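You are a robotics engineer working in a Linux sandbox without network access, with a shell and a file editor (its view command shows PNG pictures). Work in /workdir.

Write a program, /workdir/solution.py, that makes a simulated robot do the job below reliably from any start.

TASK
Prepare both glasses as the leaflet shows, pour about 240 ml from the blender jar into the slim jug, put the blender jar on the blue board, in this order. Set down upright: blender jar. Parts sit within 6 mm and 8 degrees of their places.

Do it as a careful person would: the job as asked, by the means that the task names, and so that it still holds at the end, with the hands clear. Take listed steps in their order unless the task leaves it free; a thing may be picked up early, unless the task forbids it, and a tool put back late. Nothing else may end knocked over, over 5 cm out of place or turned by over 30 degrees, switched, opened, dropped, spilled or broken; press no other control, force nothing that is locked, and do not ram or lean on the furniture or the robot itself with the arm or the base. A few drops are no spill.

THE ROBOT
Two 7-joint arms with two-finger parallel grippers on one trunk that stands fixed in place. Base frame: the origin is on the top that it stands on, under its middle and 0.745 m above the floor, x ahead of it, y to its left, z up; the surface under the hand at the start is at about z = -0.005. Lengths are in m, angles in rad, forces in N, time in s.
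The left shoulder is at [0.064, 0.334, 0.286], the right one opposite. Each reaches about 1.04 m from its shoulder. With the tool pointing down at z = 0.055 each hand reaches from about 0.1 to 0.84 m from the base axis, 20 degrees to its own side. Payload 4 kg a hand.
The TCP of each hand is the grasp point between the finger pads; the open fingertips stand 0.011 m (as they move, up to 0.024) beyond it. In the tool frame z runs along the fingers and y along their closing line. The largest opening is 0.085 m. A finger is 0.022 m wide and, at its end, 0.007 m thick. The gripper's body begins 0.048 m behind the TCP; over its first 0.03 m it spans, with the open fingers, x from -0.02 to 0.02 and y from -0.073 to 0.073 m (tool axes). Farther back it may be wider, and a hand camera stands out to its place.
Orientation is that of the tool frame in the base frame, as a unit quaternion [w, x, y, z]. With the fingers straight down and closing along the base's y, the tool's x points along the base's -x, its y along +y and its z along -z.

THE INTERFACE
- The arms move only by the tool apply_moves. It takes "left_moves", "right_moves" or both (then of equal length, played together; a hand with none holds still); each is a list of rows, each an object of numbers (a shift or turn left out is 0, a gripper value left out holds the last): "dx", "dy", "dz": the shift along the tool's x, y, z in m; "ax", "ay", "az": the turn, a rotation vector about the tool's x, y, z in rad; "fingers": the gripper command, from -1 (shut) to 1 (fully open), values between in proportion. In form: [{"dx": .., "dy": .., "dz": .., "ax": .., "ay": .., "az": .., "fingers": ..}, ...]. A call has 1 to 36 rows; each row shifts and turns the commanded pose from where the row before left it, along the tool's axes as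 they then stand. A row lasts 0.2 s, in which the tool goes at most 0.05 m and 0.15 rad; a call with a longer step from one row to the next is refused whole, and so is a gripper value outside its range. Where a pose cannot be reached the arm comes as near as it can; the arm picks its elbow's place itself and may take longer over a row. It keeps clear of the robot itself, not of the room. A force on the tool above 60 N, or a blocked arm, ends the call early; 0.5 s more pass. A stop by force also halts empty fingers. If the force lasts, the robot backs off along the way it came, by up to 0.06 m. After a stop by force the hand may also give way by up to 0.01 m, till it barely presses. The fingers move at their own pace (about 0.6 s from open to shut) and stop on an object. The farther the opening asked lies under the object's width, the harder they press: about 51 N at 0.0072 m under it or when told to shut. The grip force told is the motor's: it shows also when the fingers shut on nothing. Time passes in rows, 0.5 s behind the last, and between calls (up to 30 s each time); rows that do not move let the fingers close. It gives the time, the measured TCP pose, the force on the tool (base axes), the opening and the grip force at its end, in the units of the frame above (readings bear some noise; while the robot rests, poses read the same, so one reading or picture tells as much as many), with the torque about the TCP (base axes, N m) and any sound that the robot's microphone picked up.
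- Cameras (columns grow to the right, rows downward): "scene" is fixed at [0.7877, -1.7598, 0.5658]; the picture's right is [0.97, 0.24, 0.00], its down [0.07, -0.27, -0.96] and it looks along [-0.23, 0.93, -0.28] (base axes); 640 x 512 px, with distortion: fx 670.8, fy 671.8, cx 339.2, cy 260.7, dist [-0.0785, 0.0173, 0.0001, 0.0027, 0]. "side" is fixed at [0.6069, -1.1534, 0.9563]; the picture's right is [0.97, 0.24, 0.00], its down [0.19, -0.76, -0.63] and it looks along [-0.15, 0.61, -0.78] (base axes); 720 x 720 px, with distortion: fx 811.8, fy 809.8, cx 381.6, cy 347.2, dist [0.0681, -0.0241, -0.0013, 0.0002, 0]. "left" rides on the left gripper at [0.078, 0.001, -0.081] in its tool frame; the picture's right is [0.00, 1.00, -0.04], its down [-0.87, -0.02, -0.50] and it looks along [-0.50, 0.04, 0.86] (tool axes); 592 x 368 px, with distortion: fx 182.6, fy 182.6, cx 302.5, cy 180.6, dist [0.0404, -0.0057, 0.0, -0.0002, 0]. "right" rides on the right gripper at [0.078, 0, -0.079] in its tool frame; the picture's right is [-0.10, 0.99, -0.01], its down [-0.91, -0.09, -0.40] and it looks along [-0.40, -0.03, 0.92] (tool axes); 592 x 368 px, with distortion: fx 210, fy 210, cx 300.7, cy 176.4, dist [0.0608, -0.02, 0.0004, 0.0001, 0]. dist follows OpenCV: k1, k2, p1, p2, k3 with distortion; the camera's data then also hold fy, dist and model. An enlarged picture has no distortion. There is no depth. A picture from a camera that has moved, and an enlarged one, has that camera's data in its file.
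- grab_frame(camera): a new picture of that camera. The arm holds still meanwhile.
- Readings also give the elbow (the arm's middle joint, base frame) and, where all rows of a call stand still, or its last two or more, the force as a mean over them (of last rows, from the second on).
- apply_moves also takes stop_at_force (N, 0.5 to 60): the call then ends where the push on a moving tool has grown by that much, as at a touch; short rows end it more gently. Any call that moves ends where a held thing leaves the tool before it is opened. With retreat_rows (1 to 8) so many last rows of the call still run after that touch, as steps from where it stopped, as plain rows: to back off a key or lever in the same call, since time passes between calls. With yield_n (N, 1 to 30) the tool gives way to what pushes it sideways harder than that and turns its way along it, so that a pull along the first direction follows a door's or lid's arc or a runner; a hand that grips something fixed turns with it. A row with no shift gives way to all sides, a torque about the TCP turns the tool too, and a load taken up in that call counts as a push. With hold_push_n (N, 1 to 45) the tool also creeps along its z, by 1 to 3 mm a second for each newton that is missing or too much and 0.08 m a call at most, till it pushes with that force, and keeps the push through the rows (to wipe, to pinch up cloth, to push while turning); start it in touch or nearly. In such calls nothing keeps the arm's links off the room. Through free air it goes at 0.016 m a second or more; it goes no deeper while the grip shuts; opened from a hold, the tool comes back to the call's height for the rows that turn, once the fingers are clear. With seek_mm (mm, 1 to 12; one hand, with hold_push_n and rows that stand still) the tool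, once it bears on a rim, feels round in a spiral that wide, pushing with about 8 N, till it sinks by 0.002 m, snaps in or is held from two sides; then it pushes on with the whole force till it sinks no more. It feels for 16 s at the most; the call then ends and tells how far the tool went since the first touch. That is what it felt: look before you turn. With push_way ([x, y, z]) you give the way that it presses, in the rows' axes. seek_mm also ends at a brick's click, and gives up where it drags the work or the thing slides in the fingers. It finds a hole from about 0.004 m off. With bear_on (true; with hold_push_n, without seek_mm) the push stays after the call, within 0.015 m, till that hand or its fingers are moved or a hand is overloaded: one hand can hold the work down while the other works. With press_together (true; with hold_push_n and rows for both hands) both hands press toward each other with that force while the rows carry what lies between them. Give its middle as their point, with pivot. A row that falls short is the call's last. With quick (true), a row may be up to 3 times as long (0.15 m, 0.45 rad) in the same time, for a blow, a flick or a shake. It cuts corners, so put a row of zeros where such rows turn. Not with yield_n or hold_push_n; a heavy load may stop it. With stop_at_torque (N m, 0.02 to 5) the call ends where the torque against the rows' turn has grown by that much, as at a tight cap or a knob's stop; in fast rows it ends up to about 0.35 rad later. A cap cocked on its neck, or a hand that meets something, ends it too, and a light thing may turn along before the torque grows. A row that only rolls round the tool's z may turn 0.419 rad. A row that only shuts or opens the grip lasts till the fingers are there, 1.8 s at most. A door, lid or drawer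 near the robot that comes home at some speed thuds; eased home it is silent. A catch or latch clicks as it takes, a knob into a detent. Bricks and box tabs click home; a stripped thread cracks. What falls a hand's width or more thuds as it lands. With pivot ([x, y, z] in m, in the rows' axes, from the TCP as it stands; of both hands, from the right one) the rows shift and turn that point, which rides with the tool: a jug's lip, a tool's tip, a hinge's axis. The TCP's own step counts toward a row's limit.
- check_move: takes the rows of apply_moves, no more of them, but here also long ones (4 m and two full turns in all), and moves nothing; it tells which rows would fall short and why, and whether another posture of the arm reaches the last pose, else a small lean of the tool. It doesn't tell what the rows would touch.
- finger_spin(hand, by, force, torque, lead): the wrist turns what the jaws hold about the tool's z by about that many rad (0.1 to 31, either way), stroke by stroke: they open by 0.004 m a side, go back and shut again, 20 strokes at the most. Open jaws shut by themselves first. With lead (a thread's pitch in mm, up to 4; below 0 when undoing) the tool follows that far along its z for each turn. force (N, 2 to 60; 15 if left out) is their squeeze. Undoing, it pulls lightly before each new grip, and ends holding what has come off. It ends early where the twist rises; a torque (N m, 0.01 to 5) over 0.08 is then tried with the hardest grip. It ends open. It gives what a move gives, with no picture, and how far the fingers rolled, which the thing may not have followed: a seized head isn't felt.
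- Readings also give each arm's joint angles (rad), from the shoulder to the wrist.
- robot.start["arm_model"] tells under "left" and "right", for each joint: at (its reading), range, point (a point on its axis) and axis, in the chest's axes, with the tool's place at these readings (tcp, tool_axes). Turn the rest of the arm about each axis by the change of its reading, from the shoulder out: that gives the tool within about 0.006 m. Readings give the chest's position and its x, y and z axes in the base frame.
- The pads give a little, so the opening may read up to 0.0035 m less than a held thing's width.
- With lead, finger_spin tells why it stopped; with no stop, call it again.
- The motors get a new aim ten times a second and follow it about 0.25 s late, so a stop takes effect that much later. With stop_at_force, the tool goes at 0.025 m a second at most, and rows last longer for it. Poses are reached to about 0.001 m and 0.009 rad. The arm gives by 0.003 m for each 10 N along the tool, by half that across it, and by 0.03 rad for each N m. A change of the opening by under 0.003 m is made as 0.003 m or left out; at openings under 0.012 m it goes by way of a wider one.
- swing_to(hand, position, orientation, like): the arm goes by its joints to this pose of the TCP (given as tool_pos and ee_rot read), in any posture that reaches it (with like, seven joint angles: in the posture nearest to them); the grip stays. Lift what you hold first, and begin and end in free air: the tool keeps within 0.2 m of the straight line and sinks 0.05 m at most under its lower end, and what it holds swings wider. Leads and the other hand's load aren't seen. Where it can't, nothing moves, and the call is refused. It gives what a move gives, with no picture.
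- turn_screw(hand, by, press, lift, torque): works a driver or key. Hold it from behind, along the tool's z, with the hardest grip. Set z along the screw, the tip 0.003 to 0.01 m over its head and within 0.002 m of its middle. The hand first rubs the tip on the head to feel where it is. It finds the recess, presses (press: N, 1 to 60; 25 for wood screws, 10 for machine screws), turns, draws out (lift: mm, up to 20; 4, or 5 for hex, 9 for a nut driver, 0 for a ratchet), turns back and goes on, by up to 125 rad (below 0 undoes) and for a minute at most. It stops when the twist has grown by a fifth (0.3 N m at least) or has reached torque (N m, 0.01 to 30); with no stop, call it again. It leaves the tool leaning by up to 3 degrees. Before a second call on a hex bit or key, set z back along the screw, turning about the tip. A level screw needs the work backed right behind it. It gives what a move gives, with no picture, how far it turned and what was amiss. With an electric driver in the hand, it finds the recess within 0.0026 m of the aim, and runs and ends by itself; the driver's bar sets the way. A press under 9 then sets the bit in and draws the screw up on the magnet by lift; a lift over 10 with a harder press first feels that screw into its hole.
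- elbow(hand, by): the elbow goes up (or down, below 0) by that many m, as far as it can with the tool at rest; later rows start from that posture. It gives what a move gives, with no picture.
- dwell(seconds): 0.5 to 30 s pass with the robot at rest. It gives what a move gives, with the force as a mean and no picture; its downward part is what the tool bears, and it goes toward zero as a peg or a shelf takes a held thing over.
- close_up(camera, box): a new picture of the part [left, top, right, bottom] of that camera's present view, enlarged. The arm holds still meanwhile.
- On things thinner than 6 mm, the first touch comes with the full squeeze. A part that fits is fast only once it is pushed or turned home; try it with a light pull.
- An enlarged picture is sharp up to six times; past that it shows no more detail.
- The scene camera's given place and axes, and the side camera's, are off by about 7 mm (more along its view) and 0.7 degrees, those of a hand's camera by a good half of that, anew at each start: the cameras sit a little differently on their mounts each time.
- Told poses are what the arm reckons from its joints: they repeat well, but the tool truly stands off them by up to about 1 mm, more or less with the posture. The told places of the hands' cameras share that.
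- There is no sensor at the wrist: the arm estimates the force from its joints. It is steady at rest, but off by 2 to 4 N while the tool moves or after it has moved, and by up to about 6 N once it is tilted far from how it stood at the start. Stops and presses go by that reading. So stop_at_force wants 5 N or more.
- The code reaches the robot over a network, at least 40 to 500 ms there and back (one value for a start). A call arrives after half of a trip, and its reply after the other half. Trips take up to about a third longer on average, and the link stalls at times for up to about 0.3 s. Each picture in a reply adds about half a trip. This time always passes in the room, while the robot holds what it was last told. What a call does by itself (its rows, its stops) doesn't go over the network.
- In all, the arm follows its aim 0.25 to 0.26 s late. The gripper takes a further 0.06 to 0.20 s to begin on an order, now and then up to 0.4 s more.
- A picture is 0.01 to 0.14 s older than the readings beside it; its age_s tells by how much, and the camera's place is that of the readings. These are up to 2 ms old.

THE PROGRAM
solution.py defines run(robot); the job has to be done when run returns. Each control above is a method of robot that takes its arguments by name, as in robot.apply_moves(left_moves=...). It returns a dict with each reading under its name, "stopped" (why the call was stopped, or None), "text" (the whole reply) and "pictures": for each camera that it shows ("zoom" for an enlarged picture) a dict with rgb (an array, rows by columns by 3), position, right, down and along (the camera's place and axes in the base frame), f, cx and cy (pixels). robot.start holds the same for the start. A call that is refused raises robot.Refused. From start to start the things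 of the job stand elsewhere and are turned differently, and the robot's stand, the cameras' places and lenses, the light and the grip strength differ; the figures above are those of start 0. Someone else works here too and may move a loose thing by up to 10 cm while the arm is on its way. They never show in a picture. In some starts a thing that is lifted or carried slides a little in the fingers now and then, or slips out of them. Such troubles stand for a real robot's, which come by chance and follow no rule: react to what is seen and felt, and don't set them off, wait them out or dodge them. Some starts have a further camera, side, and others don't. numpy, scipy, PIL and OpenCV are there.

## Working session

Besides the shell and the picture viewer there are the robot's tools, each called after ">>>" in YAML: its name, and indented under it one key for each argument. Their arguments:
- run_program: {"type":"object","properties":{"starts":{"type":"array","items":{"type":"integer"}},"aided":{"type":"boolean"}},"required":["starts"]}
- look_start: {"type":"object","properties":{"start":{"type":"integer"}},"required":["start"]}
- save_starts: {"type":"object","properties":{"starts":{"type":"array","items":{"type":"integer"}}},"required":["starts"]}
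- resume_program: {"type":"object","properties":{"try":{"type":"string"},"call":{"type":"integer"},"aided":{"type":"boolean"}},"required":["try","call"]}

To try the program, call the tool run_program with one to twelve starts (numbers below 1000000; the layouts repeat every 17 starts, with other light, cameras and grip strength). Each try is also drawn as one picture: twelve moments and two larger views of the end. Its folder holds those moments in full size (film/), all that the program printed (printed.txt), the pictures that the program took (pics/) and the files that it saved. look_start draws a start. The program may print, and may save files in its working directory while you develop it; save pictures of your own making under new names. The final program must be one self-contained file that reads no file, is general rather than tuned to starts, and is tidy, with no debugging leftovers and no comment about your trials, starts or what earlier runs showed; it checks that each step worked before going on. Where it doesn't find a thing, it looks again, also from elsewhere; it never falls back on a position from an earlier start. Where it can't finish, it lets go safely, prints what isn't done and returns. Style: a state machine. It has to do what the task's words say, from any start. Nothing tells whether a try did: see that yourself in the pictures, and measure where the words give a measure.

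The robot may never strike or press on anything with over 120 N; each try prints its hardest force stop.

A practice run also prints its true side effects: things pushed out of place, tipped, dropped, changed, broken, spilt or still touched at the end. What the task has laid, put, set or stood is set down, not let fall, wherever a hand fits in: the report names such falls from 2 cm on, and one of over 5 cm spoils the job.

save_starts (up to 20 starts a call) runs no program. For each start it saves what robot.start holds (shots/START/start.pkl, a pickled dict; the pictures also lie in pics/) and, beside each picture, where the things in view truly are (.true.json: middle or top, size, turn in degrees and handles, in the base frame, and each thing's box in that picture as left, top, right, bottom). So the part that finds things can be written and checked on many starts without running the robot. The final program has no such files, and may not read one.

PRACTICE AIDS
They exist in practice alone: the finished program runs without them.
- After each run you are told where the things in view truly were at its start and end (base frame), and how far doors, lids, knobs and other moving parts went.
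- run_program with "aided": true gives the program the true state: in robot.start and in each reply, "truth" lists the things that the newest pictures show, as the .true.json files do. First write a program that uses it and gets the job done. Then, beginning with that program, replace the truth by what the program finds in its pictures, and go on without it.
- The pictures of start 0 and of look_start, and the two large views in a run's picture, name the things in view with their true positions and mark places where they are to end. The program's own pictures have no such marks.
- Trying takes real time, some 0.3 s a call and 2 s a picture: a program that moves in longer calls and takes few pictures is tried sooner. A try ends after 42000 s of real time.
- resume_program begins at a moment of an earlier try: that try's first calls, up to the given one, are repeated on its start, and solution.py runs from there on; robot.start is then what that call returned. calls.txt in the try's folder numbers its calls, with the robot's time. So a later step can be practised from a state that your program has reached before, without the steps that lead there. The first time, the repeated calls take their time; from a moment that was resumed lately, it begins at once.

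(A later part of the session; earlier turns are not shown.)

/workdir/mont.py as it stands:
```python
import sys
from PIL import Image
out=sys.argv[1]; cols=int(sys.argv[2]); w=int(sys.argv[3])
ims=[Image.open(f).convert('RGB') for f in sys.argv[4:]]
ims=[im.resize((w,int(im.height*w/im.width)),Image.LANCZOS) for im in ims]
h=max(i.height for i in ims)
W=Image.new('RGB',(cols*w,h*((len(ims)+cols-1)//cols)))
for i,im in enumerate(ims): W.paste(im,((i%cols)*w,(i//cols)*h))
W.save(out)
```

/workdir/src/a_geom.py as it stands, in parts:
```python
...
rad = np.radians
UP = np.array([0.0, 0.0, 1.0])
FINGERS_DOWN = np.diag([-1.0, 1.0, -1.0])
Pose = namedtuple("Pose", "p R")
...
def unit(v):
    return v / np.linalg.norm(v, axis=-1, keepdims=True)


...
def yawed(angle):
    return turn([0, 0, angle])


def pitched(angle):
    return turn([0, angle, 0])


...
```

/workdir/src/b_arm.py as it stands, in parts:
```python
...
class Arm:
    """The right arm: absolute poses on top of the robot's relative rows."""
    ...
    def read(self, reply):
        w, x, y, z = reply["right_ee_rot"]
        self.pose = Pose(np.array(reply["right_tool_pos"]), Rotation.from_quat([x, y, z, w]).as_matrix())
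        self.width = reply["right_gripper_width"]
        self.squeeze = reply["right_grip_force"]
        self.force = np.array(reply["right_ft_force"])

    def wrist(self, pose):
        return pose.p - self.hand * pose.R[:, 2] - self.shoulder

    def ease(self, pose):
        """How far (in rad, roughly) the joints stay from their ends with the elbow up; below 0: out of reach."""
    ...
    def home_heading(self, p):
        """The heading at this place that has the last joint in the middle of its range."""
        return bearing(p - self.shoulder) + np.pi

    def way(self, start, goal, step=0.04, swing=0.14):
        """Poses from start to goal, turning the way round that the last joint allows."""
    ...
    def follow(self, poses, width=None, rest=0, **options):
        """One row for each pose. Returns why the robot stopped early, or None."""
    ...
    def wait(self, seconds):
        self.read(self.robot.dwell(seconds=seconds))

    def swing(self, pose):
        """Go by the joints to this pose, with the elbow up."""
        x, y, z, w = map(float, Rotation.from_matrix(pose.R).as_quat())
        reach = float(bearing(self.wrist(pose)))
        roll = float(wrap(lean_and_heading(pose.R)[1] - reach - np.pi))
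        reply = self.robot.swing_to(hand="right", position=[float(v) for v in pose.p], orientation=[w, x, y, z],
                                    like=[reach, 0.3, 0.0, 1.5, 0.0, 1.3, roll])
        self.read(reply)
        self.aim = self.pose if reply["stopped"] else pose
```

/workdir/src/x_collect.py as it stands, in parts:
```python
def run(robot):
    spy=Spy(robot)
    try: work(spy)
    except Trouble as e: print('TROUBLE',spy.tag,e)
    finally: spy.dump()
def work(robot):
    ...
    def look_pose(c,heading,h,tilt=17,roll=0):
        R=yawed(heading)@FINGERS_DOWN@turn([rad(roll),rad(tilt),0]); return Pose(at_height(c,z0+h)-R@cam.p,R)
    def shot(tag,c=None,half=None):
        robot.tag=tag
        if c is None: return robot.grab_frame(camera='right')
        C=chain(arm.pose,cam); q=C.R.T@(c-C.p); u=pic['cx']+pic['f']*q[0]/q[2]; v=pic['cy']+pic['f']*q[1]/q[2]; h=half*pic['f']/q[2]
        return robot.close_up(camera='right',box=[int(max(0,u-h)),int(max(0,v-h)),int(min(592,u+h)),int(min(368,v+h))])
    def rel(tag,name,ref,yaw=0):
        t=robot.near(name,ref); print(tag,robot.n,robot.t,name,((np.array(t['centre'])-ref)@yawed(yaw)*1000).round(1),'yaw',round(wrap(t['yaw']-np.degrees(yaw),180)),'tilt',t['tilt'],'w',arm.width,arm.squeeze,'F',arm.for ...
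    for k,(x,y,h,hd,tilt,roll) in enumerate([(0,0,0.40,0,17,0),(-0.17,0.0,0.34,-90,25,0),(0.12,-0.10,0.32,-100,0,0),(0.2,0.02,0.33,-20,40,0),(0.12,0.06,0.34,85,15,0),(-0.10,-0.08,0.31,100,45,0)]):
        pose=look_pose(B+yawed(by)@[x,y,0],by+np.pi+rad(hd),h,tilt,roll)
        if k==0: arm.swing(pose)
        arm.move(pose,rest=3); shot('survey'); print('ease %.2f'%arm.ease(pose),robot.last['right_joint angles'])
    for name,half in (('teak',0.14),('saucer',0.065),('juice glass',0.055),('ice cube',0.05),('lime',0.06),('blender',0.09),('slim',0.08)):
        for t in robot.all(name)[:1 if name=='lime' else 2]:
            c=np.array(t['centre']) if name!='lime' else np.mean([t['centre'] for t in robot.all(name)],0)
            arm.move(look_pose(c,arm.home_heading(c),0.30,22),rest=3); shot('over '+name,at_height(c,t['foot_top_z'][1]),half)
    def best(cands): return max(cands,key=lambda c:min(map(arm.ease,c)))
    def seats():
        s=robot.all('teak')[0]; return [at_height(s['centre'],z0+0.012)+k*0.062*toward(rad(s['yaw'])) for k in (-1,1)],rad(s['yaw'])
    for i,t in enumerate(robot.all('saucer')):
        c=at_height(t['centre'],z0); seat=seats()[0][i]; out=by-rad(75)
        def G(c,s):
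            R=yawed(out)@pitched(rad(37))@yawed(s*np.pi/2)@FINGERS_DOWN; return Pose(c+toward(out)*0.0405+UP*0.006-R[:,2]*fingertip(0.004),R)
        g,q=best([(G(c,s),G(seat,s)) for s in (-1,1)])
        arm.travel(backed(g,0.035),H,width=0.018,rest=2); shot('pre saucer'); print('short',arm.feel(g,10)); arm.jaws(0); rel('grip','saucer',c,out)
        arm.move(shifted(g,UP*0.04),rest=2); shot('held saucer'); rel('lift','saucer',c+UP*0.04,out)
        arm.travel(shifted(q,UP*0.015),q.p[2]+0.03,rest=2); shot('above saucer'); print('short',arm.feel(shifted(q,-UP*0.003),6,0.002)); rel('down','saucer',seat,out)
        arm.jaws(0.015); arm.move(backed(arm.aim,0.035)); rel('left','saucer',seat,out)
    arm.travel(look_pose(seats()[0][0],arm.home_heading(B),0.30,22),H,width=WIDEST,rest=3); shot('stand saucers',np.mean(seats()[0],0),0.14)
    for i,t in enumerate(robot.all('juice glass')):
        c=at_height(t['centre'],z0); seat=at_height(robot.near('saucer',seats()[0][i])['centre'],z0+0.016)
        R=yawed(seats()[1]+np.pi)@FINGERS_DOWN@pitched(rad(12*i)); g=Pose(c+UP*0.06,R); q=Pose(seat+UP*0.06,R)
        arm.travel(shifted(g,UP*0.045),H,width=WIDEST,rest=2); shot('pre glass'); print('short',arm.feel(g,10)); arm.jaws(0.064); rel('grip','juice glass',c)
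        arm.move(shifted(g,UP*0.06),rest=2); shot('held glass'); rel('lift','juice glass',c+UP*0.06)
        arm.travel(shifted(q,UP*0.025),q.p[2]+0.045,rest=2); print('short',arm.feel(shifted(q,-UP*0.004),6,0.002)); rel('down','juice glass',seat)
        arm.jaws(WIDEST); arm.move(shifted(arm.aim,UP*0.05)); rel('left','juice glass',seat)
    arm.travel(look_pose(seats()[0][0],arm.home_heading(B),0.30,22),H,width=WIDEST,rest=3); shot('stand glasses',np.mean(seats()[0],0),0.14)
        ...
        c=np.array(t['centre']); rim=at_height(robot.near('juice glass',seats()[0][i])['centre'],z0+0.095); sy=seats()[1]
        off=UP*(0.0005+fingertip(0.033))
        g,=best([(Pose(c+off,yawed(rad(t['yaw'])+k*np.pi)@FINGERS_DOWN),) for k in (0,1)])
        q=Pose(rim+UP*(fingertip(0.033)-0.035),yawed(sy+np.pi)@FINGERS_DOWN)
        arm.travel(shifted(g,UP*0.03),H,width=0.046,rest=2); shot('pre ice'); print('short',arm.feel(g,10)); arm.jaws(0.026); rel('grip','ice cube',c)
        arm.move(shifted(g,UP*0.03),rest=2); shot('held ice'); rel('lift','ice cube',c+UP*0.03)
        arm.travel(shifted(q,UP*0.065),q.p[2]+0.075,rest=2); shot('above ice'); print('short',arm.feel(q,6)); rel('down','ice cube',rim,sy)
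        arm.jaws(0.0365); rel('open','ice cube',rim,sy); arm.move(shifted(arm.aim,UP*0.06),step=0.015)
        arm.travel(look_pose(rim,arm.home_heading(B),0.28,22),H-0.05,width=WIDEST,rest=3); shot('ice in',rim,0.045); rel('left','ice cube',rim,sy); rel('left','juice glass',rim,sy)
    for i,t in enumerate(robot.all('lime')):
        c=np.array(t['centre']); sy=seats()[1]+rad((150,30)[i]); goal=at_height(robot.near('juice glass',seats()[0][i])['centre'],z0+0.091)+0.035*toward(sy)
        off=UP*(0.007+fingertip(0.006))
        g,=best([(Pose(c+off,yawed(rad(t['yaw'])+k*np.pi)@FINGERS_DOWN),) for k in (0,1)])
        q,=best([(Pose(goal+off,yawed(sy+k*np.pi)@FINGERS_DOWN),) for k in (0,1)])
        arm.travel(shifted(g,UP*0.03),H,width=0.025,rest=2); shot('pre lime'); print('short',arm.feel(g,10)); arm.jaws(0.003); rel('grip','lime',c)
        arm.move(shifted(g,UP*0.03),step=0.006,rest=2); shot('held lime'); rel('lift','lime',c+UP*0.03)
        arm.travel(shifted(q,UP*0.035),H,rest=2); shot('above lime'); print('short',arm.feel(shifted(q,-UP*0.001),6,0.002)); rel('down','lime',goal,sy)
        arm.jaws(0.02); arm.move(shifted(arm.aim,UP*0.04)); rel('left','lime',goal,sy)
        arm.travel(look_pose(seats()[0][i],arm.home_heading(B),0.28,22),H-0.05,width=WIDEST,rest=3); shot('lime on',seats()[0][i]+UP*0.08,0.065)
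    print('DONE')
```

>>> run_program:
  starts: [1,5,9]
  aided: true

```text
start 1: the program ran to its end; ended at 36 s after 17 calls; force stops 0; side effects: none; picture: runs/010_start1/film.png
truly, at the start (base frame, m): teak glass stand middle [0.483, -0.57, 0.01], turned -54.0 degrees; steel glass saucer middle [0.313, -0.577, 0.011], turned 139.0 degrees; juice glass middle [0.387, -0.373, 0.041], turned -11.0 degrees; big ice cube middle [0.445, -0.728, 0.021], turned 89.0 degrees; lime wheel middle [0.248, -0.37, 0.038], turned -138.0 degrees; steel glass saucer middle [0.212, -0.485, 0.011], turned 163.0 degrees; juice glass middle [0.579, -0.767, 0.041], turned 159.0 degrees; big ice cube middle [0.389, -0.723, 0.021], turned -156.0 degrees; lime wheel middle [0.292, -0.331, 0.038], turned -138.0 degrees; blender jar middle [0.685, -0.66, 0.059], turned 82.0 degrees; slim jug middle [0.59, -0.529, 0.07], turned 148.0 degrees; blue board middle [0.452, -0.577, -0.004], turned -48.0 degrees; basket middle [0.443, 0.07, 0.005], turned 131.0 degrees; napkin middle [0.284, -0.069, 0.005], its own corners [[0.299, -0.122, -0.009], [0.209, -0.076, 0.013], [0.227, -0.078, 0.004], [0.377, -0.075, -0.009]], 29% lying open
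truly, at the end (base frame, m): teak glass stand middle [0.483, -0.57, 0.01], turned -54.0 degrees; steel glass saucer middle [0.313, -0.577, 0.011], turned 139.0 degrees; juice glass middle [0.387, -0.373, 0.041], turned -11.0 degrees; big ice cube middle [0.445, -0.728, 0.021], turned 89.0 degrees; lime wheel middle [0.248, -0.37, 0.038], turned -138.0 degrees; steel glass saucer middle [0.212, -0.485, 0.011], turned 163.0 degrees; juice glass middle [0.579, -0.767, 0.041], turned 159.0 degrees; big ice cube middle [0.389, -0.723, 0.021], turned -156.0 degrees; lime wheel middle [0.292, -0.331, 0.038], turned -138.0 degrees; blender jar middle [0.685, -0.66, 0.059], turned 82.0 degrees; slim jug middle [0.59, -0.529, 0.07], turned 148.0 degrees; blue board middle [0.452, -0.577, -0.004], turned -48.0 degrees; small steel cup middle [0.27, -0.35, 0.022], turned -48.0 degrees; oval ice dish middle [0.417, -0.73, 0.008], turned -175.0 degrees; basket middle [0.443, 0.07, 0.005], turned 131.0 degrees; napkin middle [0.284, -0.069, 0.005], its own corners [[0.299, -0.122, -0.009], [0.209, -0.076, 0.013], [0.227, -0.078, 0.004], [0.377, -0.075, -0.009]], 29% lying open
ease 0.56 [-0.723, 0.072, -0.286, 1.857, 0.166, 0.948, -0.476]
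ease 0.32 [-0.138, 0.346, -0.183, 1.796, 0.344, 1.368, -2.587]
ease 0.56 [-0.696, 0.716, -0.099, 1.026, 0.065, 1.4, -1.97]
ease 0.28 [-0.421, 0.595, -0.044, 1.588, 0.925, 0.646, -1.47]
ease 0.67 [-1.192, 0.846, -0.997, 1.145, 0.468, 1.325, 0.995]
ease 0.32 [-1.991, 1.042, -1.37, 1.841, 0.26, 1.087, 1.525]
TROUBLE over teak the arm fell short

start 5: the program ran to its end; ended at 42 s after 17 calls; force stops 0; side effects: none; picture: runs/010_start5/film.png
truly, at the start (base frame, m): teak glass stand middle [0.465, -0.546, 0.014], turned -48.0 degrees; steel glass saucer middle [0.294, -0.595, 0.015], turned -19.0 degrees; juice glass middle [0.381, -0.36, 0.046], turned 39.0 degrees; big ice cube middle [0.39, -0.742, 0.025], turned -125.0 degrees; lime wheel middle [0.245, -0.355, 0.041], turned -138.0 degrees; steel glass saucer middle [0.234, -0.466, 0.015], turned 167.0 degrees; juice glass middle [0.562, -0.763, 0.046], turned -142.0 degrees; big ice cube middle [0.43, -0.692, 0.025], turned -27.0 degrees; lime wheel middle [0.286, -0.317, 0.041], turned -138.0 degrees; blender jar middle [0.681, -0.66, 0.063], turned -118.0 degrees; slim jug middle [0.594, -0.513, 0.074], turned -179.0 degrees; blue board middle [0.451, -0.56, 0.0], turned -48.0 degrees; napkin middle [0.283, -0.071, 0.009], its own corners [[0.299, -0.124, -0.005], [0.208, -0.08, 0.018], [0.227, -0.081, 0.008], [0.376, -0.075, -0.005]], 29% lying open
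truly, at the end (base frame, m): teak glass stand middle [0.465, -0.546, 0.014], turned -48.0 degrees; steel glass saucer middle [0.294, -0.595, 0.015], turned -19.0 degrees; juice glass middle [0.381, -0.36, 0.046], turned 39.0 degrees; big ice cube middle [0.39, -0.742, 0.025], turned -125.0 degrees; lime wheel middle [0.245, -0.355, 0.041], turned -138.0 degrees; steel glass saucer middle [0.234, -0.466, 0.015], turned 167.0 degrees; juice glass middle [0.562, -0.763, 0.046], turned -142.0 degrees; big ice cube middle [0.43, -0.692, 0.025], turned -27.0 degrees; lime wheel middle [0.286, -0.317, 0.041], turned -138.0 degrees; blender jar middle [0.681, -0.66, 0.063], turned -118.0 degrees; slim jug middle [0.594, -0.513, 0.074], turned -179.0 degrees; blue board middle [0.451, -0.56, 0.0], turned -48.0 degrees; small steel cup middle [0.266, -0.336, 0.026], turned -48.0 degrees; oval ice dish middle [0.411, -0.723, 0.012], turned 60.0 degrees; napkin middle [0.283, -0.071, 0.009], its own corners [[0.299, -0.124, -0.005], [0.208, -0.08, 0.018], [0.227, -0.081, 0.008], [0.376, -0.075, -0.005]], 29% lying open; juice leaflet middle [0.669, -0.331, 0.127], turned -46.0 degrees
ease 0.57 [-0.532, 0.056, -0.12, 1.84, 0.148, 0.979, -0.49]
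ease 0.31 [-0.03, 0.318, -0.072, 1.796, 0.298, 1.386, -2.562]
ease 0.57 [-0.651, 0.677, -0.023, 1.075, 0.014, 1.389, -1.946]
ease 0.31 [-0.34, 0.572, 0.04, 1.588, 0.84, 0.646, -1.422]
ease 0.68 [-1.15, 0.787, -0.922, 1.182, 0.386, 1.299, 1.0]
ease 0.33 [-1.998, 0.946, -1.332, 1.899, 0.15, 1.044, 1.592]
TROUBLE over teak the arm fell short

start 9: the program ran to its end; ended at 38 s after 17 calls; force stops 0; side effects: none; picture: runs/010_start9/film.png
truly, at the start (base frame, m): teak glass stand middle [0.488, -0.59, 0.013], turned -48.0 degrees; steel glass saucer middle [0.327, -0.635, 0.014], turned 25.0 degrees; juice glass middle [0.404, -0.382, 0.044], turned -14.0 degrees; big ice cube middle [0.453, -0.716, 0.024], turned 11.0 degrees; lime wheel middle [0.268, -0.398, 0.041], turned -138.0 degrees; steel glass saucer middle [0.264, -0.502, 0.014], turned 71.0 degrees; juice glass middle [0.561, -0.807, 0.044], turned 117.0 degrees; big ice cube middle [0.402, -0.709, 0.024], turned -16.0 degrees; lime wheel middle [0.31, -0.359, 0.041], turned -138.0 degrees; blender jar middle [0.699, -0.675, 0.062], turned -95.0 degrees; slim jug middle [0.623, -0.546, 0.073], turned 164.0 degrees; blue board middle [0.473, -0.603, -0.001], turned -48.0 degrees; basket middle [0.423, 0.053, 0.008], turned 134.0 degrees
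truly, at the end (base frame, m): teak glass stand middle [0.488, -0.59, 0.013], turned -48.0 degrees; steel glass saucer middle [0.327, -0.635, 0.014], turned 25.0 degrees; juice glass middle [0.404, -0.382, 0.044], turned -14.0 degrees; big ice cube middle [0.453, -0.716, 0.024], turned 11.0 degrees; lime wheel middle [0.268, -0.398, 0.041], turned -138.0 degrees; steel glass saucer middle [0.264, -0.502, 0.014], turned 71.0 degrees; juice glass middle [0.561, -0.807, 0.044], turned 117.0 degrees; big ice cube middle [0.402, -0.709, 0.024], turned -16.0 degrees; lime wheel middle [0.31, -0.359, 0.041], turned -138.0 degrees; blender jar middle [0.699, -0.675, 0.062], turned -95.0 degrees; slim jug middle [0.623, -0.546, 0.073], turned 164.0 degrees; blue board middle [0.473, -0.603, -0.001], turned -48.0 degrees; small steel cup middle [0.289, -0.378, 0.025], turned -48.0 degrees; oval ice dish middle [0.427, -0.721, 0.011], turned 158.0 degrees; napkin middle [0.272, -0.094, 0.008], its own corners [[0.289, -0.146, -0.007], [0.196, -0.105, 0.016], [0.215, -0.106, 0.007], [0.365, -0.095, -0.007]], 29% lying open; basket middle [0.423, 0.053, 0.008], turned 134.0 degrees
truly, parts that move: yellow sweet box right front ear turns from 90 (shut) to 0 (open) degrees: -0 at the start, -0 to -0 on the way, -0 at the end
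ease 0.62 [-0.717, 0.15, -0.272, 1.749, 0.18, 0.981, -0.468]
ease 0.40 [-0.119, 0.387, -0.061, 1.703, 0.337, 1.386, -2.47]
ease 0.43 [-0.679, 0.826, -0.019, 0.791, 0.012, 1.525, -1.92]
ease 0.32 [-0.407, 0.654, 0.012, 1.45, 0.801, 0.658, -1.328]
ease 0.60 [-1.112, 0.871, -0.89, 0.998, 0.405, 1.388, 1.075]
ease 0.37 [-1.93, 1.004, -1.295, 1.751, 0.187, 1.122, 1.595]
TROUBLE over teak the arm fell short
```

```bash
cd /workdir; cat runs/010_start1/calls.txt | tr '\n' ';'; python3 mont.py tmp/m.png 3 592 $(ls runs/010_start1/pics/*right.png | tail -6); cat src/a_geom.py src/b_arm.py > solution.py; cat >> solution.py <<'E'
def run(robot):
    class P:
        def __getattr__(s,n):
            if n=='start': return dict(robot.start,arm_model={'right':{'point': [[0.06, -0.33, -0.1283], [0.0575, -0.3348, 0.0], [0.0404, -0.3329, 0.2098], [0.0293, -0.3199, 0.4196], [0.2075, -0.4079, 0.4826], [0.2967, -0.4553, 0.5147], [0.2968, -0.4551, 0.3472]],'tcp': [0.2969, -0.455, 0.2052]}})
            def f(**kw):
                r=getattr(robot,n)(**kw); print(n,len(kw.get('right_moves',[])),[l for l in r['text'].split('\n') if not l.startswith(('left','chest','right_gr','right_ft','right_wr','right_mean'))]); return r
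            return f
    print('arm_model' in robot.start)
    arm=Arm(P()); c=np.array([0.483,-0.57,0.19])
    g=Pose(c,yawed(arm.home_heading(c))@FINGERS_DOWN@pitched(rad(22)))
    W=arm.way(arm.aim,g); print([round(arm.ease(w),2) for w in W])
    for k in range(0,len(W),5): print(arm.follow(W[k:k+5]),arm.aim.p)
E
```

```text
1 4.9 s swing_to;2 6.4 s apply_moves;3 6.6 s grab_frame;4 11.0 s apply_moves;5 11.2 s grab_frame;6 14.2 s apply_moves;7 14.4 s grab_frame;8 18.9 s apply_moves;9 19.1 s grab_frame;10 24.3 s apply_moves;11 24.5 s grab_frame;12 27.1 s apply_moves;13 27.3 s grab_frame;14 32.1 s apply_moves;15 32.3 s close_up;16 34.5 s apply_moves;17 36.1 s swing_to;
```

View /workdir/tmp/m.png

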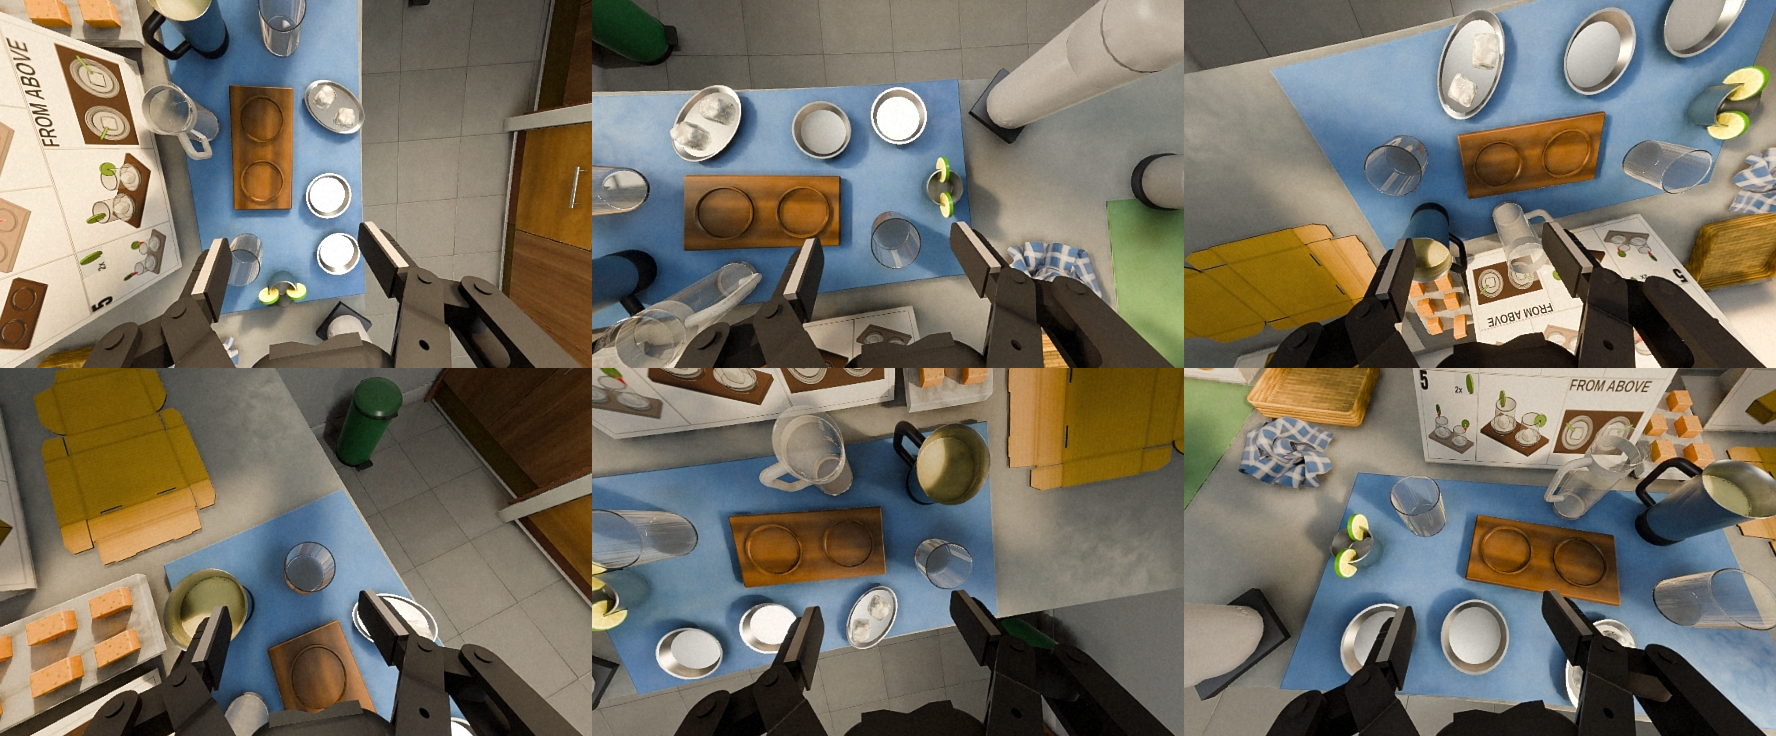

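>>> resume_program:
  try: "010_start1"
  call: 12

```text
start 1: the program ran to its end; ended at 34 s after 4 calls; force stops 0; side effects: none; picture: runs/011_start1/film.png
truly, at the start (base frame, m): teak glass stand middle [0.483, -0.57, 0.01], turned -54.0 degrees; steel glass saucer middle [0.313, -0.577, 0.011], turned 139.0 degrees; juice glass middle [0.387, -0.373, 0.041], turned -11.0 degrees; big ice cube middle [0.445, -0.728, 0.021], turned 89.0 degrees; lime wheel middle [0.248, -0.37, 0.038], turned -138.0 degrees; steel glass saucer middle [0.212, -0.485, 0.011], turned 163.0 degrees; juice glass middle [0.579, -0.767, 0.041], turned 159.0 degrees; big ice cube middle [0.389, -0.723, 0.021], turned -156.0 degrees; lime wheel middle [0.292, -0.331, 0.038], turned -138.0 degrees; blender jar middle [0.685, -0.66, 0.059], turned 82.0 degrees; slim jug middle [0.59, -0.529, 0.07], turned 148.0 degrees; blue board middle [0.452, -0.577, -0.004], turned -48.0 degrees; basket middle [0.443, 0.07, 0.005], turned 131.0 degrees; napkin middle [0.284, -0.069, 0.005], its own corners [[0.299, -0.122, -0.009], [0.209, -0.076, 0.013], [0.227, -0.078, 0.004], [0.377, -0.075, -0.009]], 29% lying open
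truly, at the end (base frame, m): teak glass stand middle [0.483, -0.57, 0.01], turned -54.0 degrees; steel glass saucer middle [0.313, -0.577, 0.011], turned 139.0 degrees; juice glass middle [0.387, -0.373, 0.041], turned -11.0 degrees; big ice cube middle [0.445, -0.728, 0.021], turned 89.0 degrees; lime wheel middle [0.248, -0.37, 0.038], turned -138.0 degrees; steel glass saucer middle [0.212, -0.485, 0.011], turned 163.0 degrees; juice glass middle [0.579, -0.767, 0.041], turned 159.0 degrees; big ice cube middle [0.389, -0.723, 0.021], turned -156.0 degrees; lime wheel middle [0.292, -0.331, 0.038], turned -138.0 degrees; blender jar middle [0.685, -0.66, 0.059], turned 82.0 degrees; slim jug middle [0.59, -0.529, 0.07], turned 148.0 degrees; blue board middle [0.452, -0.577, -0.004], turned -48.0 degrees; oval ice dish middle [0.417, -0.73, 0.008], turned -175.0 degrees; juice leaflet middle [0.691, -0.344, 0.123], turned -47.0 degrees; small steel cup middle [0.27, -0.35, 0.022], turned -48.0 degrees; mango sweet middle [0.806, -0.592, 0.034], turned 133.0 degrees
True
[np.float64(0.43), np.float64(0.52), np.float64(0.51), np.float64(0.5), np.float64(0.49), np.float64(0.48), np.float64(0.47), np.float64(0.46), np.float64(0.45), np.float64(0.42), np.float64(0.37), np.float64(0.31), np.float64(0.26), np.float64(0.21), np.float64(0.17), np.float64(0.14), np.float64(0.12)]
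apply_moves 5 ['time: 28.8', 'right_tool_pos: [0.3736, -0.5649, 0.1938]', 'right_ee_rot: [-0.131, 0.929, 0.233, 0.256]', 'right_joint angles: [-1.847, 0.777, -1.234, 1.906, 0.188, 0.864, 1.129]', 'right_elbow: [-0.0292, -0.6068, 0.59]', "right joints allow a turn about the tool's z of: [5.061, -2.967]"]
None [ 0.37394118 -0.56484706  0.19416471]
apply_moves 5 ['time: 30.5', 'right_tool_pos: [0.4196, -0.5672, 0.1919]', 'right_ee_rot: [-0.064, 0.977, 0.036, 0.2]', 'right_joint angles: [-1.576, 0.532, -1.007, 1.951, 0.133, 0.661, 0.668]', 'right_elbow: [0.05, -0.539, 0.6509]', "right joints allow a turn about the tool's z of: [4.538, -3.316]"]
None [ 0.41938235 -0.56699412  0.19242941]
apply_moves 5 ['time: 32.2', 'right_tool_pos: [0.465, -0.5692, 0.1907]', 'right_ee_rot: [0.016, 0.969, -0.17, 0.181]', 'right_joint angles: [-1.086, 0.379, -0.609, 1.962, 0.227, 0.52, 0.024]', 'right_elbow: [0.125, -0.468, 0.6779]', "right joints allow a turn about the tool's z of: [4.363, -3.84]"]
None [ 0.46482353 -0.56914118  0.19069412]
apply_moves 2 ['time: 33.5', 'right_tool_pos: [0.4837, -0.5705, 0.1898]', 'right_ee_rot: [0.047, 0.95, -0.248, 0.185]', 'right_joint angles: [-0.845, 0.361, -0.417, 1.953, 0.33, 0.49, -0.295]', 'right_elbow: [0.153, -0.4438, 0.6801]', "right joints allow a turn about the tool's z of: [4.189, -4.189]"]
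None [ 0.483 -0.57   0.19 ]
```

```bash
cd /workdir; python3 - <<'E'
s=open('src/x_collect.py').read()
s=s.replace("    def shot(tag","""    def over(c,h):
        C=[(look_pose(c,arm.home_heading(c)+rad(d),h,t),t,d) for d in (0,-40,40,-80,80) for t in (22,14,6)]
        return max(C,key=lambda x:min(arm.ease(x[0]),0.25)+x[1]*0.002-abs(x[2])*0.0005)[0]
    def shot(tag""")
s=s.replace("look_pose(c,arm.home_heading(c),0.30,22)","over(c,0.30)").replace("look_pose(seats()[0][0],arm.home_heading(B),0.30,22)","over(np.mean(seats()[0],0),0.3)")
s=s.replace("look_pose(rim,arm.home_heading(B),0.28,22)","over(rim,0.28)").replace("look_pose(seats()[0][i],arm.home_heading(B),0.28,22)","over(seats()[0][i],0.28)")
s=s.replace("out=by-rad(75)","out=by-rad((35,60)[i])")
open('src/x_collect.py','w').write(s)
s=open('src/b_arm.py').read()
s=s.replace("""        self.force = np.array(reply["right_ft_force"])
""","""        self.force = np.array(reply["right_ft_force"])
        self.elbow = np.array(reply["right_elbow"])
""")
s=s.replace("""    def swing(self, pose):""","""    def raise_elbow(self):
        \"\"\"Long turns let the elbow wander sideways; put it back on top.\"\"\"
        if abs((self.elbow - self.shoulder) @ unit(np.cross(UP, self.wrist(self.pose)))) > 0.08:
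            self.swing(self.aim)

    def swing(self, pose):""")
open('src/b_arm.py','w').write(s)
s=open('src/x_collect.py').read()
s=s.replace("        robot.tag=tag\n","        robot.tag=tag\n        if tag.split()[0] in ('over','stand','ice','lime'):\n            j=robot.last['right_joint angles']; n=robot.n; arm.raise_elbow()\n            if robot.n>n: print('elbow',j,robot.last['right_joint angles']); arm.wait(0.5)\n")
open('src/x_collect.py','w').write(s)
E
cat src/a_geom.py src/b_arm.py src/x_spy.py src/x_collect.py > solution.py; sed -i "s/finally: spy.dump()/finally: spy.dump(); print(' '*2600)/" solution.py
```

```text
(no output)
```

>>> run_program:
  starts: [1,5,9,11]
  aided: true

```text
start 1: the program ran to its end; ended at 215 s after 113 calls; force stops 0; side effects: none; picture: runs/012_start1/film.png
truly, at the start (base frame, m): teak glass stand middle [0.483, -0.57, 0.01], turned -54.0 degrees; steel glass saucer middle [0.313, -0.577, 0.011], turned 139.0 degrees; juice glass middle [0.387, -0.373, 0.041], turned -11.0 degrees; big ice cube middle [0.445, -0.728, 0.021], turned 89.0 degrees; lime wheel middle [0.248, -0.37, 0.038], turned -138.0 degrees; steel glass saucer middle [0.212, -0.485, 0.011], turned 163.0 degrees; juice glass middle [0.579, -0.767, 0.041], turned 159.0 degrees; big ice cube middle [0.389, -0.723, 0.021], turned -156.0 degrees; lime wheel middle [0.292, -0.331, 0.038], turned -138.0 degrees; blender jar middle [0.685, -0.66, 0.059], turned 82.0 degrees; slim jug middle [0.59, -0.529, 0.07], turned 148.0 degrees; blue board middle [0.452, -0.577, -0.004], turned -48.0 degrees; basket middle [0.443, 0.07, 0.005], turned 131.0 degrees; napkin middle [0.284, -0.069, 0.005], its own corners [[0.299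, -0.122, -0.009], [0.209, -0.076, 0.013], [0.227, -0.078, 0.004], [0.377, -0.075, -0.009]], 29% lying open
truly, at the end (base frame, m): teak glass stand middle [0.483, -0.57, 0.01], turned -54.0 degrees; steel glass saucer middle [0.623, -0.619, 0.018], turned 118.0 degrees; juice glass middle [0.444, -0.52, 0.057], turned -9.0 degrees; big ice cube middle [0.452, -0.605, 0.035], turned 145.0 degrees; lime wheel middle [0.248, -0.37, 0.038], turned -138.0 degrees; steel glass saucer middle [0.446, -0.519, 0.023], turned 169.0 degrees; juice glass middle [0.462, -0.605, 0.056], turned 179.0 degrees; big ice cube middle [0.446, -0.522, 0.037], turned -43.0 degrees; lime wheel middle [0.292, -0.331, 0.038], turned -138.0 degrees; blender jar middle [0.685, -0.66, 0.059], turned 82.0 degrees; slim jug middle [0.59, -0.529, 0.07], turned 148.0 degrees; blue board middle [0.452, -0.577, -0.004], turned -48.0 degrees; small steel cup middle [0.27, -0.35, 0.022], turned -48.0 degrees; napkin middle [0.284, -0.069, 0.005], its own corners [[0.299, -0.122, -0.009], [0.209, -0.076, 0.013], [0.227, -0.078, 0.004], [0.377, -0.075, -0.009]], 29% lying open; basket middle [0.443, 0.07, 0.005], turned 131.0 degrees; oval ice dish middle [0.417, -0.73, 0.008], turned -175.0 degrees
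truly, parts that move: yellow sweet box right front ear turns from 90 (shut) to 0 (open) degrees: -0 at the start, -0 to -0 on the way, -0 at the end

start 5: the program ran to its end; ended at 212 s after 100 calls; force stops 0; side effects: juice glass1 is still touched; picture: runs/012_start5/film.png
truly, at the start (base frame, m): teak glass stand middle [0.465, -0.546, 0.014], turned -48.0 degrees; steel glass saucer middle [0.294, -0.595, 0.015], turned -19.0 degrees; juice glass middle [0.381, -0.36, 0.046], turned 39.0 degrees; big ice cube middle [0.39, -0.742, 0.025], turned -125.0 degrees; lime wheel middle [0.245, -0.355, 0.041], turned -138.0 degrees; steel glass saucer middle [0.234, -0.466, 0.015], turned 167.0 degrees; juice glass middle [0.562, -0.763, 0.046], turned -142.0 degrees; big ice cube middle [0.43, -0.692, 0.025], turned -27.0 degrees; lime wheel middle [0.286, -0.317, 0.041], turned -138.0 degrees; blender jar middle [0.681, -0.66, 0.063], turned -118.0 degrees; slim jug middle [0.594, -0.513, 0.074], turned -179.0 degrees; blue board middle [0.451, -0.56, 0.0], turned -48.0 degrees; napkin middle [0.283, -0.071, 0.009], its own corners [[0.299, -0.124, -0.005], [0.208, -0.08, 0.018], [0.227, -0.081, 0.008], [0.376, -0.075, -0.005]], 29% lying open
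truly, at the end (base frame, m): teak glass stand middle [0.465, -0.548, 0.014], turned -48.0 degrees; steel glass saucer middle [0.506, -0.595, 0.027], turned -20.0 degrees; juice glass middle [0.435, -0.699, 0.08], turned 60.0 degrees; big ice cube middle [0.426, -0.705, 0.059], turned 159.0 degrees; lime wheel middle [0.245, -0.355, 0.041], turned -138.0 degrees; steel glass saucer middle [0.424, -0.502, 0.027], turned 170.0 degrees; juice glass middle [0.506, -0.596, 0.062], turned -142.0 degrees; big ice cube middle [0.435, -0.698, 0.025], turned -28.0 degrees; lime wheel middle [0.286, -0.317, 0.041], turned -138.0 degrees; blender jar middle [0.681, -0.66, 0.063], turned -118.0 degrees; slim jug middle [0.594, -0.513, 0.074], turned -179.0 degrees; blue board middle [0.451, -0.56, 0.0], turned -48.0 degrees; oval ice dish middle [0.411, -0.723, 0.012], turned 60.0 degrees; mango sweet middle [0.813, -0.585, 0.039], turned -46.0 degrees; small steel cup middle [0.266, -0.336, 0.026], turned -48.0 degrees; mango sweet middle [0.852, -0.636, 0.039], turned 131.0 degrees
truly, parts that move: yellow sweet box right front ear turns from 90 (shut) to 0 (open) degrees: -0 at the start, -0 to -0 on the way, -0 at the end

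start 9: the program ran to its end; ended at 180 s after 98 calls; force stops 0; side effects: juice glass1 is still touched; picture: runs/012_start9/film.png
truly, at the start (base frame, m): teak glass stand middle [0.488, -0.59, 0.013], turned -48.0 degrees; steel glass saucer middle [0.327, -0.635, 0.014], turned 25.0 degrees; juice glass middle [0.404, -0.382, 0.044], turned -14.0 degrees; big ice cube middle [0.453, -0.716, 0.024], turned 11.0 degrees; lime wheel middle [0.268, -0.398, 0.041], turned -138.0 degrees; steel glass saucer middle [0.264, -0.502, 0.014], turned 71.0 degrees; juice glass middle [0.561, -0.807, 0.044], turned 117.0 degrees; big ice cube middle [0.402, -0.709, 0.024], turned -16.0 degrees; lime wheel middle [0.31, -0.359, 0.041], turned -138.0 degrees; blender jar middle [0.699, -0.675, 0.062], turned -95.0 degrees; slim jug middle [0.623, -0.546, 0.073], turned 164.0 degrees; blue board middle [0.473, -0.603, -0.001], turned -48.0 degrees; basket middle [0.423, 0.053, 0.008], turned 134.0 degrees
truly, at the end (base frame, m): teak glass stand middle [0.488, -0.59, 0.013], turned -48.0 degrees; steel glass saucer middle [0.53, -0.637, 0.026], turned 25.0 degrees; juice glass middle [0.46, -0.721, 0.078], turned 46.0 degrees; big ice cube middle [0.459, -0.722, 0.024], turned 11.0 degrees; lime wheel middle [0.268, -0.398, 0.041], turned -138.0 degrees; steel glass saucer middle [0.447, -0.545, 0.026], turned 72.0 degrees; juice glass middle [0.53, -0.637, 0.06], turned 117.0 degrees; big ice cube middle [0.452, -0.728, 0.058], turned 15.0 degrees; lime wheel middle [0.31, -0.359, 0.041], turned -138.0 degrees; blender jar middle [0.699, -0.675, 0.062], turned -95.0 degrees; slim jug middle [0.623, -0.546, 0.073], turned 164.0 degrees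; blue board middle [0.473, -0.603, -0.001], turned -48.0 degrees; oval ice dish middle [0.427, -0.721, 0.011], turned 158.0 degrees; mango sweet middle [0.818, -0.591, 0.038], turned 136.0 degrees; small steel cup middle [0.289, -0.378, 0.025], turned -48.0 degrees; mango sweet middle [0.859, -0.64, 0.051], turned 133.0 degrees
truly, parts that move: yellow sweet box right front ear turns from 90 (shut) to 0 (open) degrees: -0 at the start, -0 to -0 on the way, -0 at the end; yellow sweet box inner wall turns from 90 (shut) to 0 (open) degrees: 0 at the start, 0 to 0 on the way, 0 at the end

start 11: the program ran to its end; ended at 180 s after 100 calls; force stops 0; side effects: juice glass1 is still touched; picture: runs/012_start11/film.png
truly, at the start (base frame, m): teak glass stand middle [0.491, -0.535, 0.02], turned -48.0 degrees; steel glass saucer middle [0.324, -0.579, 0.021], turned -15.0 degrees; juice glass middle [0.402, -0.359, 0.051], turned -160.0 degrees; big ice cube middle [0.402, -0.668, 0.031], turned 18.0 degrees; lime wheel middle [0.259, -0.342, 0.049], turned -135.0 degrees; steel glass saucer middle [0.234, -0.445, 0.021], turned 14.0 degrees; juice glass middle [0.57, -0.726, 0.051], turned -75.0 degrees; big ice cube middle [0.453, -0.693, 0.031], turned 46.0 degrees; lime wheel middle [0.304, -0.298, 0.049], turned -135.0 degrees; blender jar middle [0.708, -0.606, 0.068], turned -71.0 degrees; slim jug middle [0.619, -0.488, 0.08], turned 119.0 degrees; blue board middle [0.475, -0.537, 0.006], turned -45.0 degrees; basket middle [0.438, 0.084, 0.015], turned 135.0 degrees; napkin middle [0.289, -0.065, 0.015], its own corners [[0.307, -0.117, 0.0], [0.214, -0.077, 0.023], [0.232, -0.078, 0.014], [0.382, -0.065, 0.0]],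 29% lying open; juice leaflet middle [0.685, -0.261, 0.132], turned -33.0 degrees; small steel cup middle [0.282, -0.32, 0.033], turned -45.0 degrees
truly, at the end (base frame, m): teak glass stand middle [0.491, -0.535, 0.02], turned -48.0 degrees; steel glass saucer middle [0.533, -0.582, 0.033], turned -14.0 degrees; juice glass middle [0.459, -0.7, 0.085], turned 114.0 degrees; big ice cube middle [0.463, -0.692, 0.065], turned 45.0 degrees; lime wheel middle [0.259, -0.342, 0.049], turned -135.0 degrees; steel glass saucer middle [0.45, -0.49, 0.033], turned 13.0 degrees; juice glass middle [0.534, -0.582, 0.067], turned -75.0 degrees; big ice cube middle [0.459, -0.701, 0.031], turned 46.0 degrees; lime wheel middle [0.304, -0.298, 0.049], turned -135.0 degrees; blender jar middle [0.708, -0.606, 0.068], turned -71.0 degrees; slim jug middle [0.619, -0.488, 0.08], turned 119.0 degrees; blue board middle [0.475, -0.537, 0.006], turned -45.0 degrees; oval ice dish middle [0.429, -0.681, 0.018], turned -26.0 degrees; basket middle [0.438, 0.084, 0.015], turned 135.0 degrees; mango sweet middle [0.843, -0.553, 0.045], turned 137.0 degrees; napkin middle [0.289, -0.065, 0.015], its own corners [[0.307, -0.117, 0.0], [0.214, -0.077, 0.023], [0.232, -0.078, 0.014], [0.382, -0.065, 0.0]], 29% lying open
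truly, parts that move: yellow sweet box right front ear turns from 90 (shut) to 0 (open) degrees: -0 at the start, -0 to -0 on the way, -0 at the end
```

```bash
cd /workdir; for s in 1 5 9 11; do echo == $s; grep -E '!!|TROUBLE|elbow' runs/012_start$s/printed.txt | cut -c1-170; done; grep -E "saucer" runs/012_start1/printed.txt | grep -v '!!'| cut -c1-130;  for s in 1 5 9 11; do grep -B1 -E "^(down|open).*ice" runs/012_start$s/printed.txt | head -3| cut -c1-130; done; grep -h -E "^(lift|left).*saucer" runs/012_start{5,9,11}/printed.txt | cut -c1-130
```

```text
== 1
elbow [-2.613, 0.724, -1.709, 2.258, 0.4, 0.993, 1.255] [-1.709, 0.086, -0.222, 2.272, -0.37, 1.016, 2.32]
elbow [-1.1, 0.702, -0.675, 1.454, 0.641, 0.792, -0.457] [-0.403, 0.63, 0.515, 1.489, -0.482, 0.744, 0.379]
elbow [0.738, 0.391, 1.14, 2.176, -0.152, 0.527, -0.71] [-0.274, 0.258, -0.168, 2.136, 0.639, 0.656, -1.538]
!!MOVED 112 214.4 big ice cube [0.46, -0.594, 0.133] 150.0 -> [0.452, -0.605, 0.035] 145.0 5 hand [ 0.2479 -0.3704  0.1138]
!!MOVED 112 214.4 juice glass [0.467, -0.596, 0.155] -179.0 -> [0.462, -0.605, 0.056] 179.0 5 hand [ 0.2479 -0.3704  0.1138]
!!MOVED 112 214.4 steel glass saucer [0.519, -0.621, 0.023] 140.0 -> [0.623, -0.619, 0.018] 118.0 12 hand [ 0.2479 -0.3704  0.1138]
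!!SOUND 112 214.4 heard: thud
TROUBLE ice in the arm fell short
== 5
elbow [-2.506, 0.614, -1.679, 2.243, 0.278, 0.977, 1.381] [-1.497, 0.061, -0.169, 2.26, -0.377, 1.045, 2.29]
elbow [-1.051, 0.641, -0.552, 1.477, 0.506, 0.759, -0.372] [-0.407, 0.602, 0.517, 1.503, -0.463, 0.757, 0.365]
elbow [-0.171, 0.705, 0.602, 1.342, -0.553, 0.857, 0.387] [-0.265, 0.675, 0.421, 1.335, -0.393, 0.817, 0.279]
TROUBLE ice in the arm fell short
== 9
elbow [-1.094, 0.71, -0.604, 1.382, 0.571, 0.815, -0.405] [-0.476, 0.654, 0.494, 1.412, -0.456, 0.789, 0.328]
elbow [1.728, 0.45, 1.709, 2.279, -0.075, 0.942, -1.559] [0.082, 0.098, -0.382, 2.232, 0.424, 1.054, -2.33]
TROUBLE ice in the arm fell short
== 11
elbow [-2.485, 0.616, -1.7, 2.26, 0.278, 0.984, 1.417] [-1.737, 0.054, -0.45, 2.271, -0.353, 1.047, 2.306]
elbow [-1.096, 0.632, -0.691, 1.553, 0.623, 0.763, -0.468] [-1.023, 0.597, -0.56, 1.557, 0.503, 0.724, -0.38]
elbow [-1.796, 0.613, -1.658, 2.231, 0.272, 0.983, 1.405] [-1.08, 0.082, -0.464, 2.246, -0.353, 1.033, 2.274]
TROUBLE ice in the arm fell short
grip 41 87.0 saucer [-0.1 -1.   9. ] yaw 67 tilt 0 w 0.0048 51.8 F [-1.6 -0.8  2.8] err [-0.5  0.3  0.1]
lift 43 88.5 saucer [ 0.9 -1.1  8. ] yaw 67 tilt 1 w 0.0048 51.8 F [-0.8 -0.4  0. ] err [-0.7 -0.2 -0.2]
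down 46 94.2 saucer [ 0.1 -0.6  9. ] yaw 67 tilt 1 w 0.0048 51.2 F [-0.1 -0.9  1.9] err [-0.1  0.6  0. ]
left 48 96.3 saucer [ 0.1 -0.6  9. ] yaw 67 tilt 0 w 0.0148 0.0 F [-1.3 -0.6  0.5] err [-0.4  0.  -0.6]
grip 52 103.7 saucer [1.  0.3 9. ] yaw 68 tilt 0 w 0.0048 51.3 F [-1.4 -0.2  3.6] err [ 0.1  0.5 -0.3]
lift 54 105.2 saucer [ 1.3 -0.6  8. ] yaw 68 tilt 1 w 0.0048 51.1 F [-2.4  0.   0.7] err [-0.4  0.4 -0.7]
down 57 111.0 saucer [ 0.9 -0.2 10. ] yaw 68 tilt 1 w 0.0048 51.6 F [-0.9 -0.3  0.9] err [0.2 0.2 0. ]
left 59 113.8 saucer [ 0.9 -0.2  9. ] yaw 68 tilt 0 w 0.0148 0.1 F [-0.5  0.   2.4] err [ 0.1  0.4 -0.1]
short 0.003500000000000003
down 69 133.7 juice glass [ 0.  1. 39.] yaw -11 tilt 0 w 0.072 53.6 F [-0.5 -1.2  2.1] err [0.  0.8 0. ]
--
short 0.0038000000000000117
down 71 151.9 juice glass [ 0. -1. 40.] yaw 39 tilt 0 w 0.0727 56.9 F [0.1 1.3 2.1] err [ 0.  -0.1  0. ]
--
short 0.0040000000000000036
down 69 129.0 juice glass [ 1.  0. 39.] yaw -14 tilt 0 w 0.0723 56.7 F [2.5 1.2 0.3] err [ 1.3 -0.8  0. ]
--
short 0.004400000000000015
down 71 128.4 juice glass [ 1.  0. 39.] yaw 20 tilt 0 w 0.0728 52.9 F [-0.2  0.3 -0.6] err [ 0.7 -0.5  0. ]
--
lift 45 102.2 saucer [ 1.  -0.1  8. ] yaw 71 tilt 1 w 0.0043 53.9 F [ 0.1  1.3 -1.1] err [0.1 0.3 0.2]
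left 50 111.0 saucer [1.1 0.4 9. ] yaw 73 tilt 0 w 0.0148 0.1 F [0.4 1.1 0.4] err [-0.  -0.2  0.3]
lift 56 121.1 saucer [ 2.2 -0.3  8. ] yaw 89 tilt 1 w 0.0049 53.9 F [-1.4  0.9 -1.5] err [-0.2 -0.4 -0.6]
left 61 130.8 saucer [2.  0.1 9. ] yaw 88 tilt 0 w 0.0148 0.1 F [-0.6  1.7 -1.2] err [-0.2 -0.5 -0.3]
lift 43 84.9 saucer [0.1 1.  9. ] yaw -25 tilt 1 w 0.0047 73.2 F [-0.6  3.5  0.1] err [ 0.3  0.1 -0.1]
left 48 92.9 saucer [1.1 0.4 9. ] yaw -25 tilt 0 w 0.0148 0.2 F [0.  1.8 0.5] err [-0.   0.3  0. ]
lift 54 101.9 saucer [0. 0. 8.] yaw -47 tilt 1 w 0.0047 73.4 F [ 0.6  2.  -1.1] err [ 0.  -0.3 -0.3]
left 59 110.3 saucer [0.7 0.8 9. ] yaw -47 tilt 0 w 0.0148 0.0 F [ 1.6  1.9 -0.6] err [-0.  -0.1 -0.1]
lift 45 87.6 saucer [0. 0. 8.] yaw -87 tilt 1 w 0.0047 63.3 F [-0.3  0.1 -1.2] err [ 0.   0.4 -0.5]
left 50 95.3 saucer [1.1 0.3 9. ] yaw -87 tilt 0 w 0.0148 0.0 F [-0.2 -0.1 -1. ] err [-0.9 -0.4 -0.6]
lift 56 103.9 saucer [0.7 1.2 7. ] yaw -90 tilt 1 w 0.0047 62.8 F [ 0.2  1.  -1.3] err [ 0.3  0.3 -0.7]
left 61 111.1 saucer [0.8 0.7 9. ] yaw -89 tilt 0 w 0.0148 0.0 F [ 0.2 -0.5 -0.7] err [-0.9 -0.4 -0.4]
```

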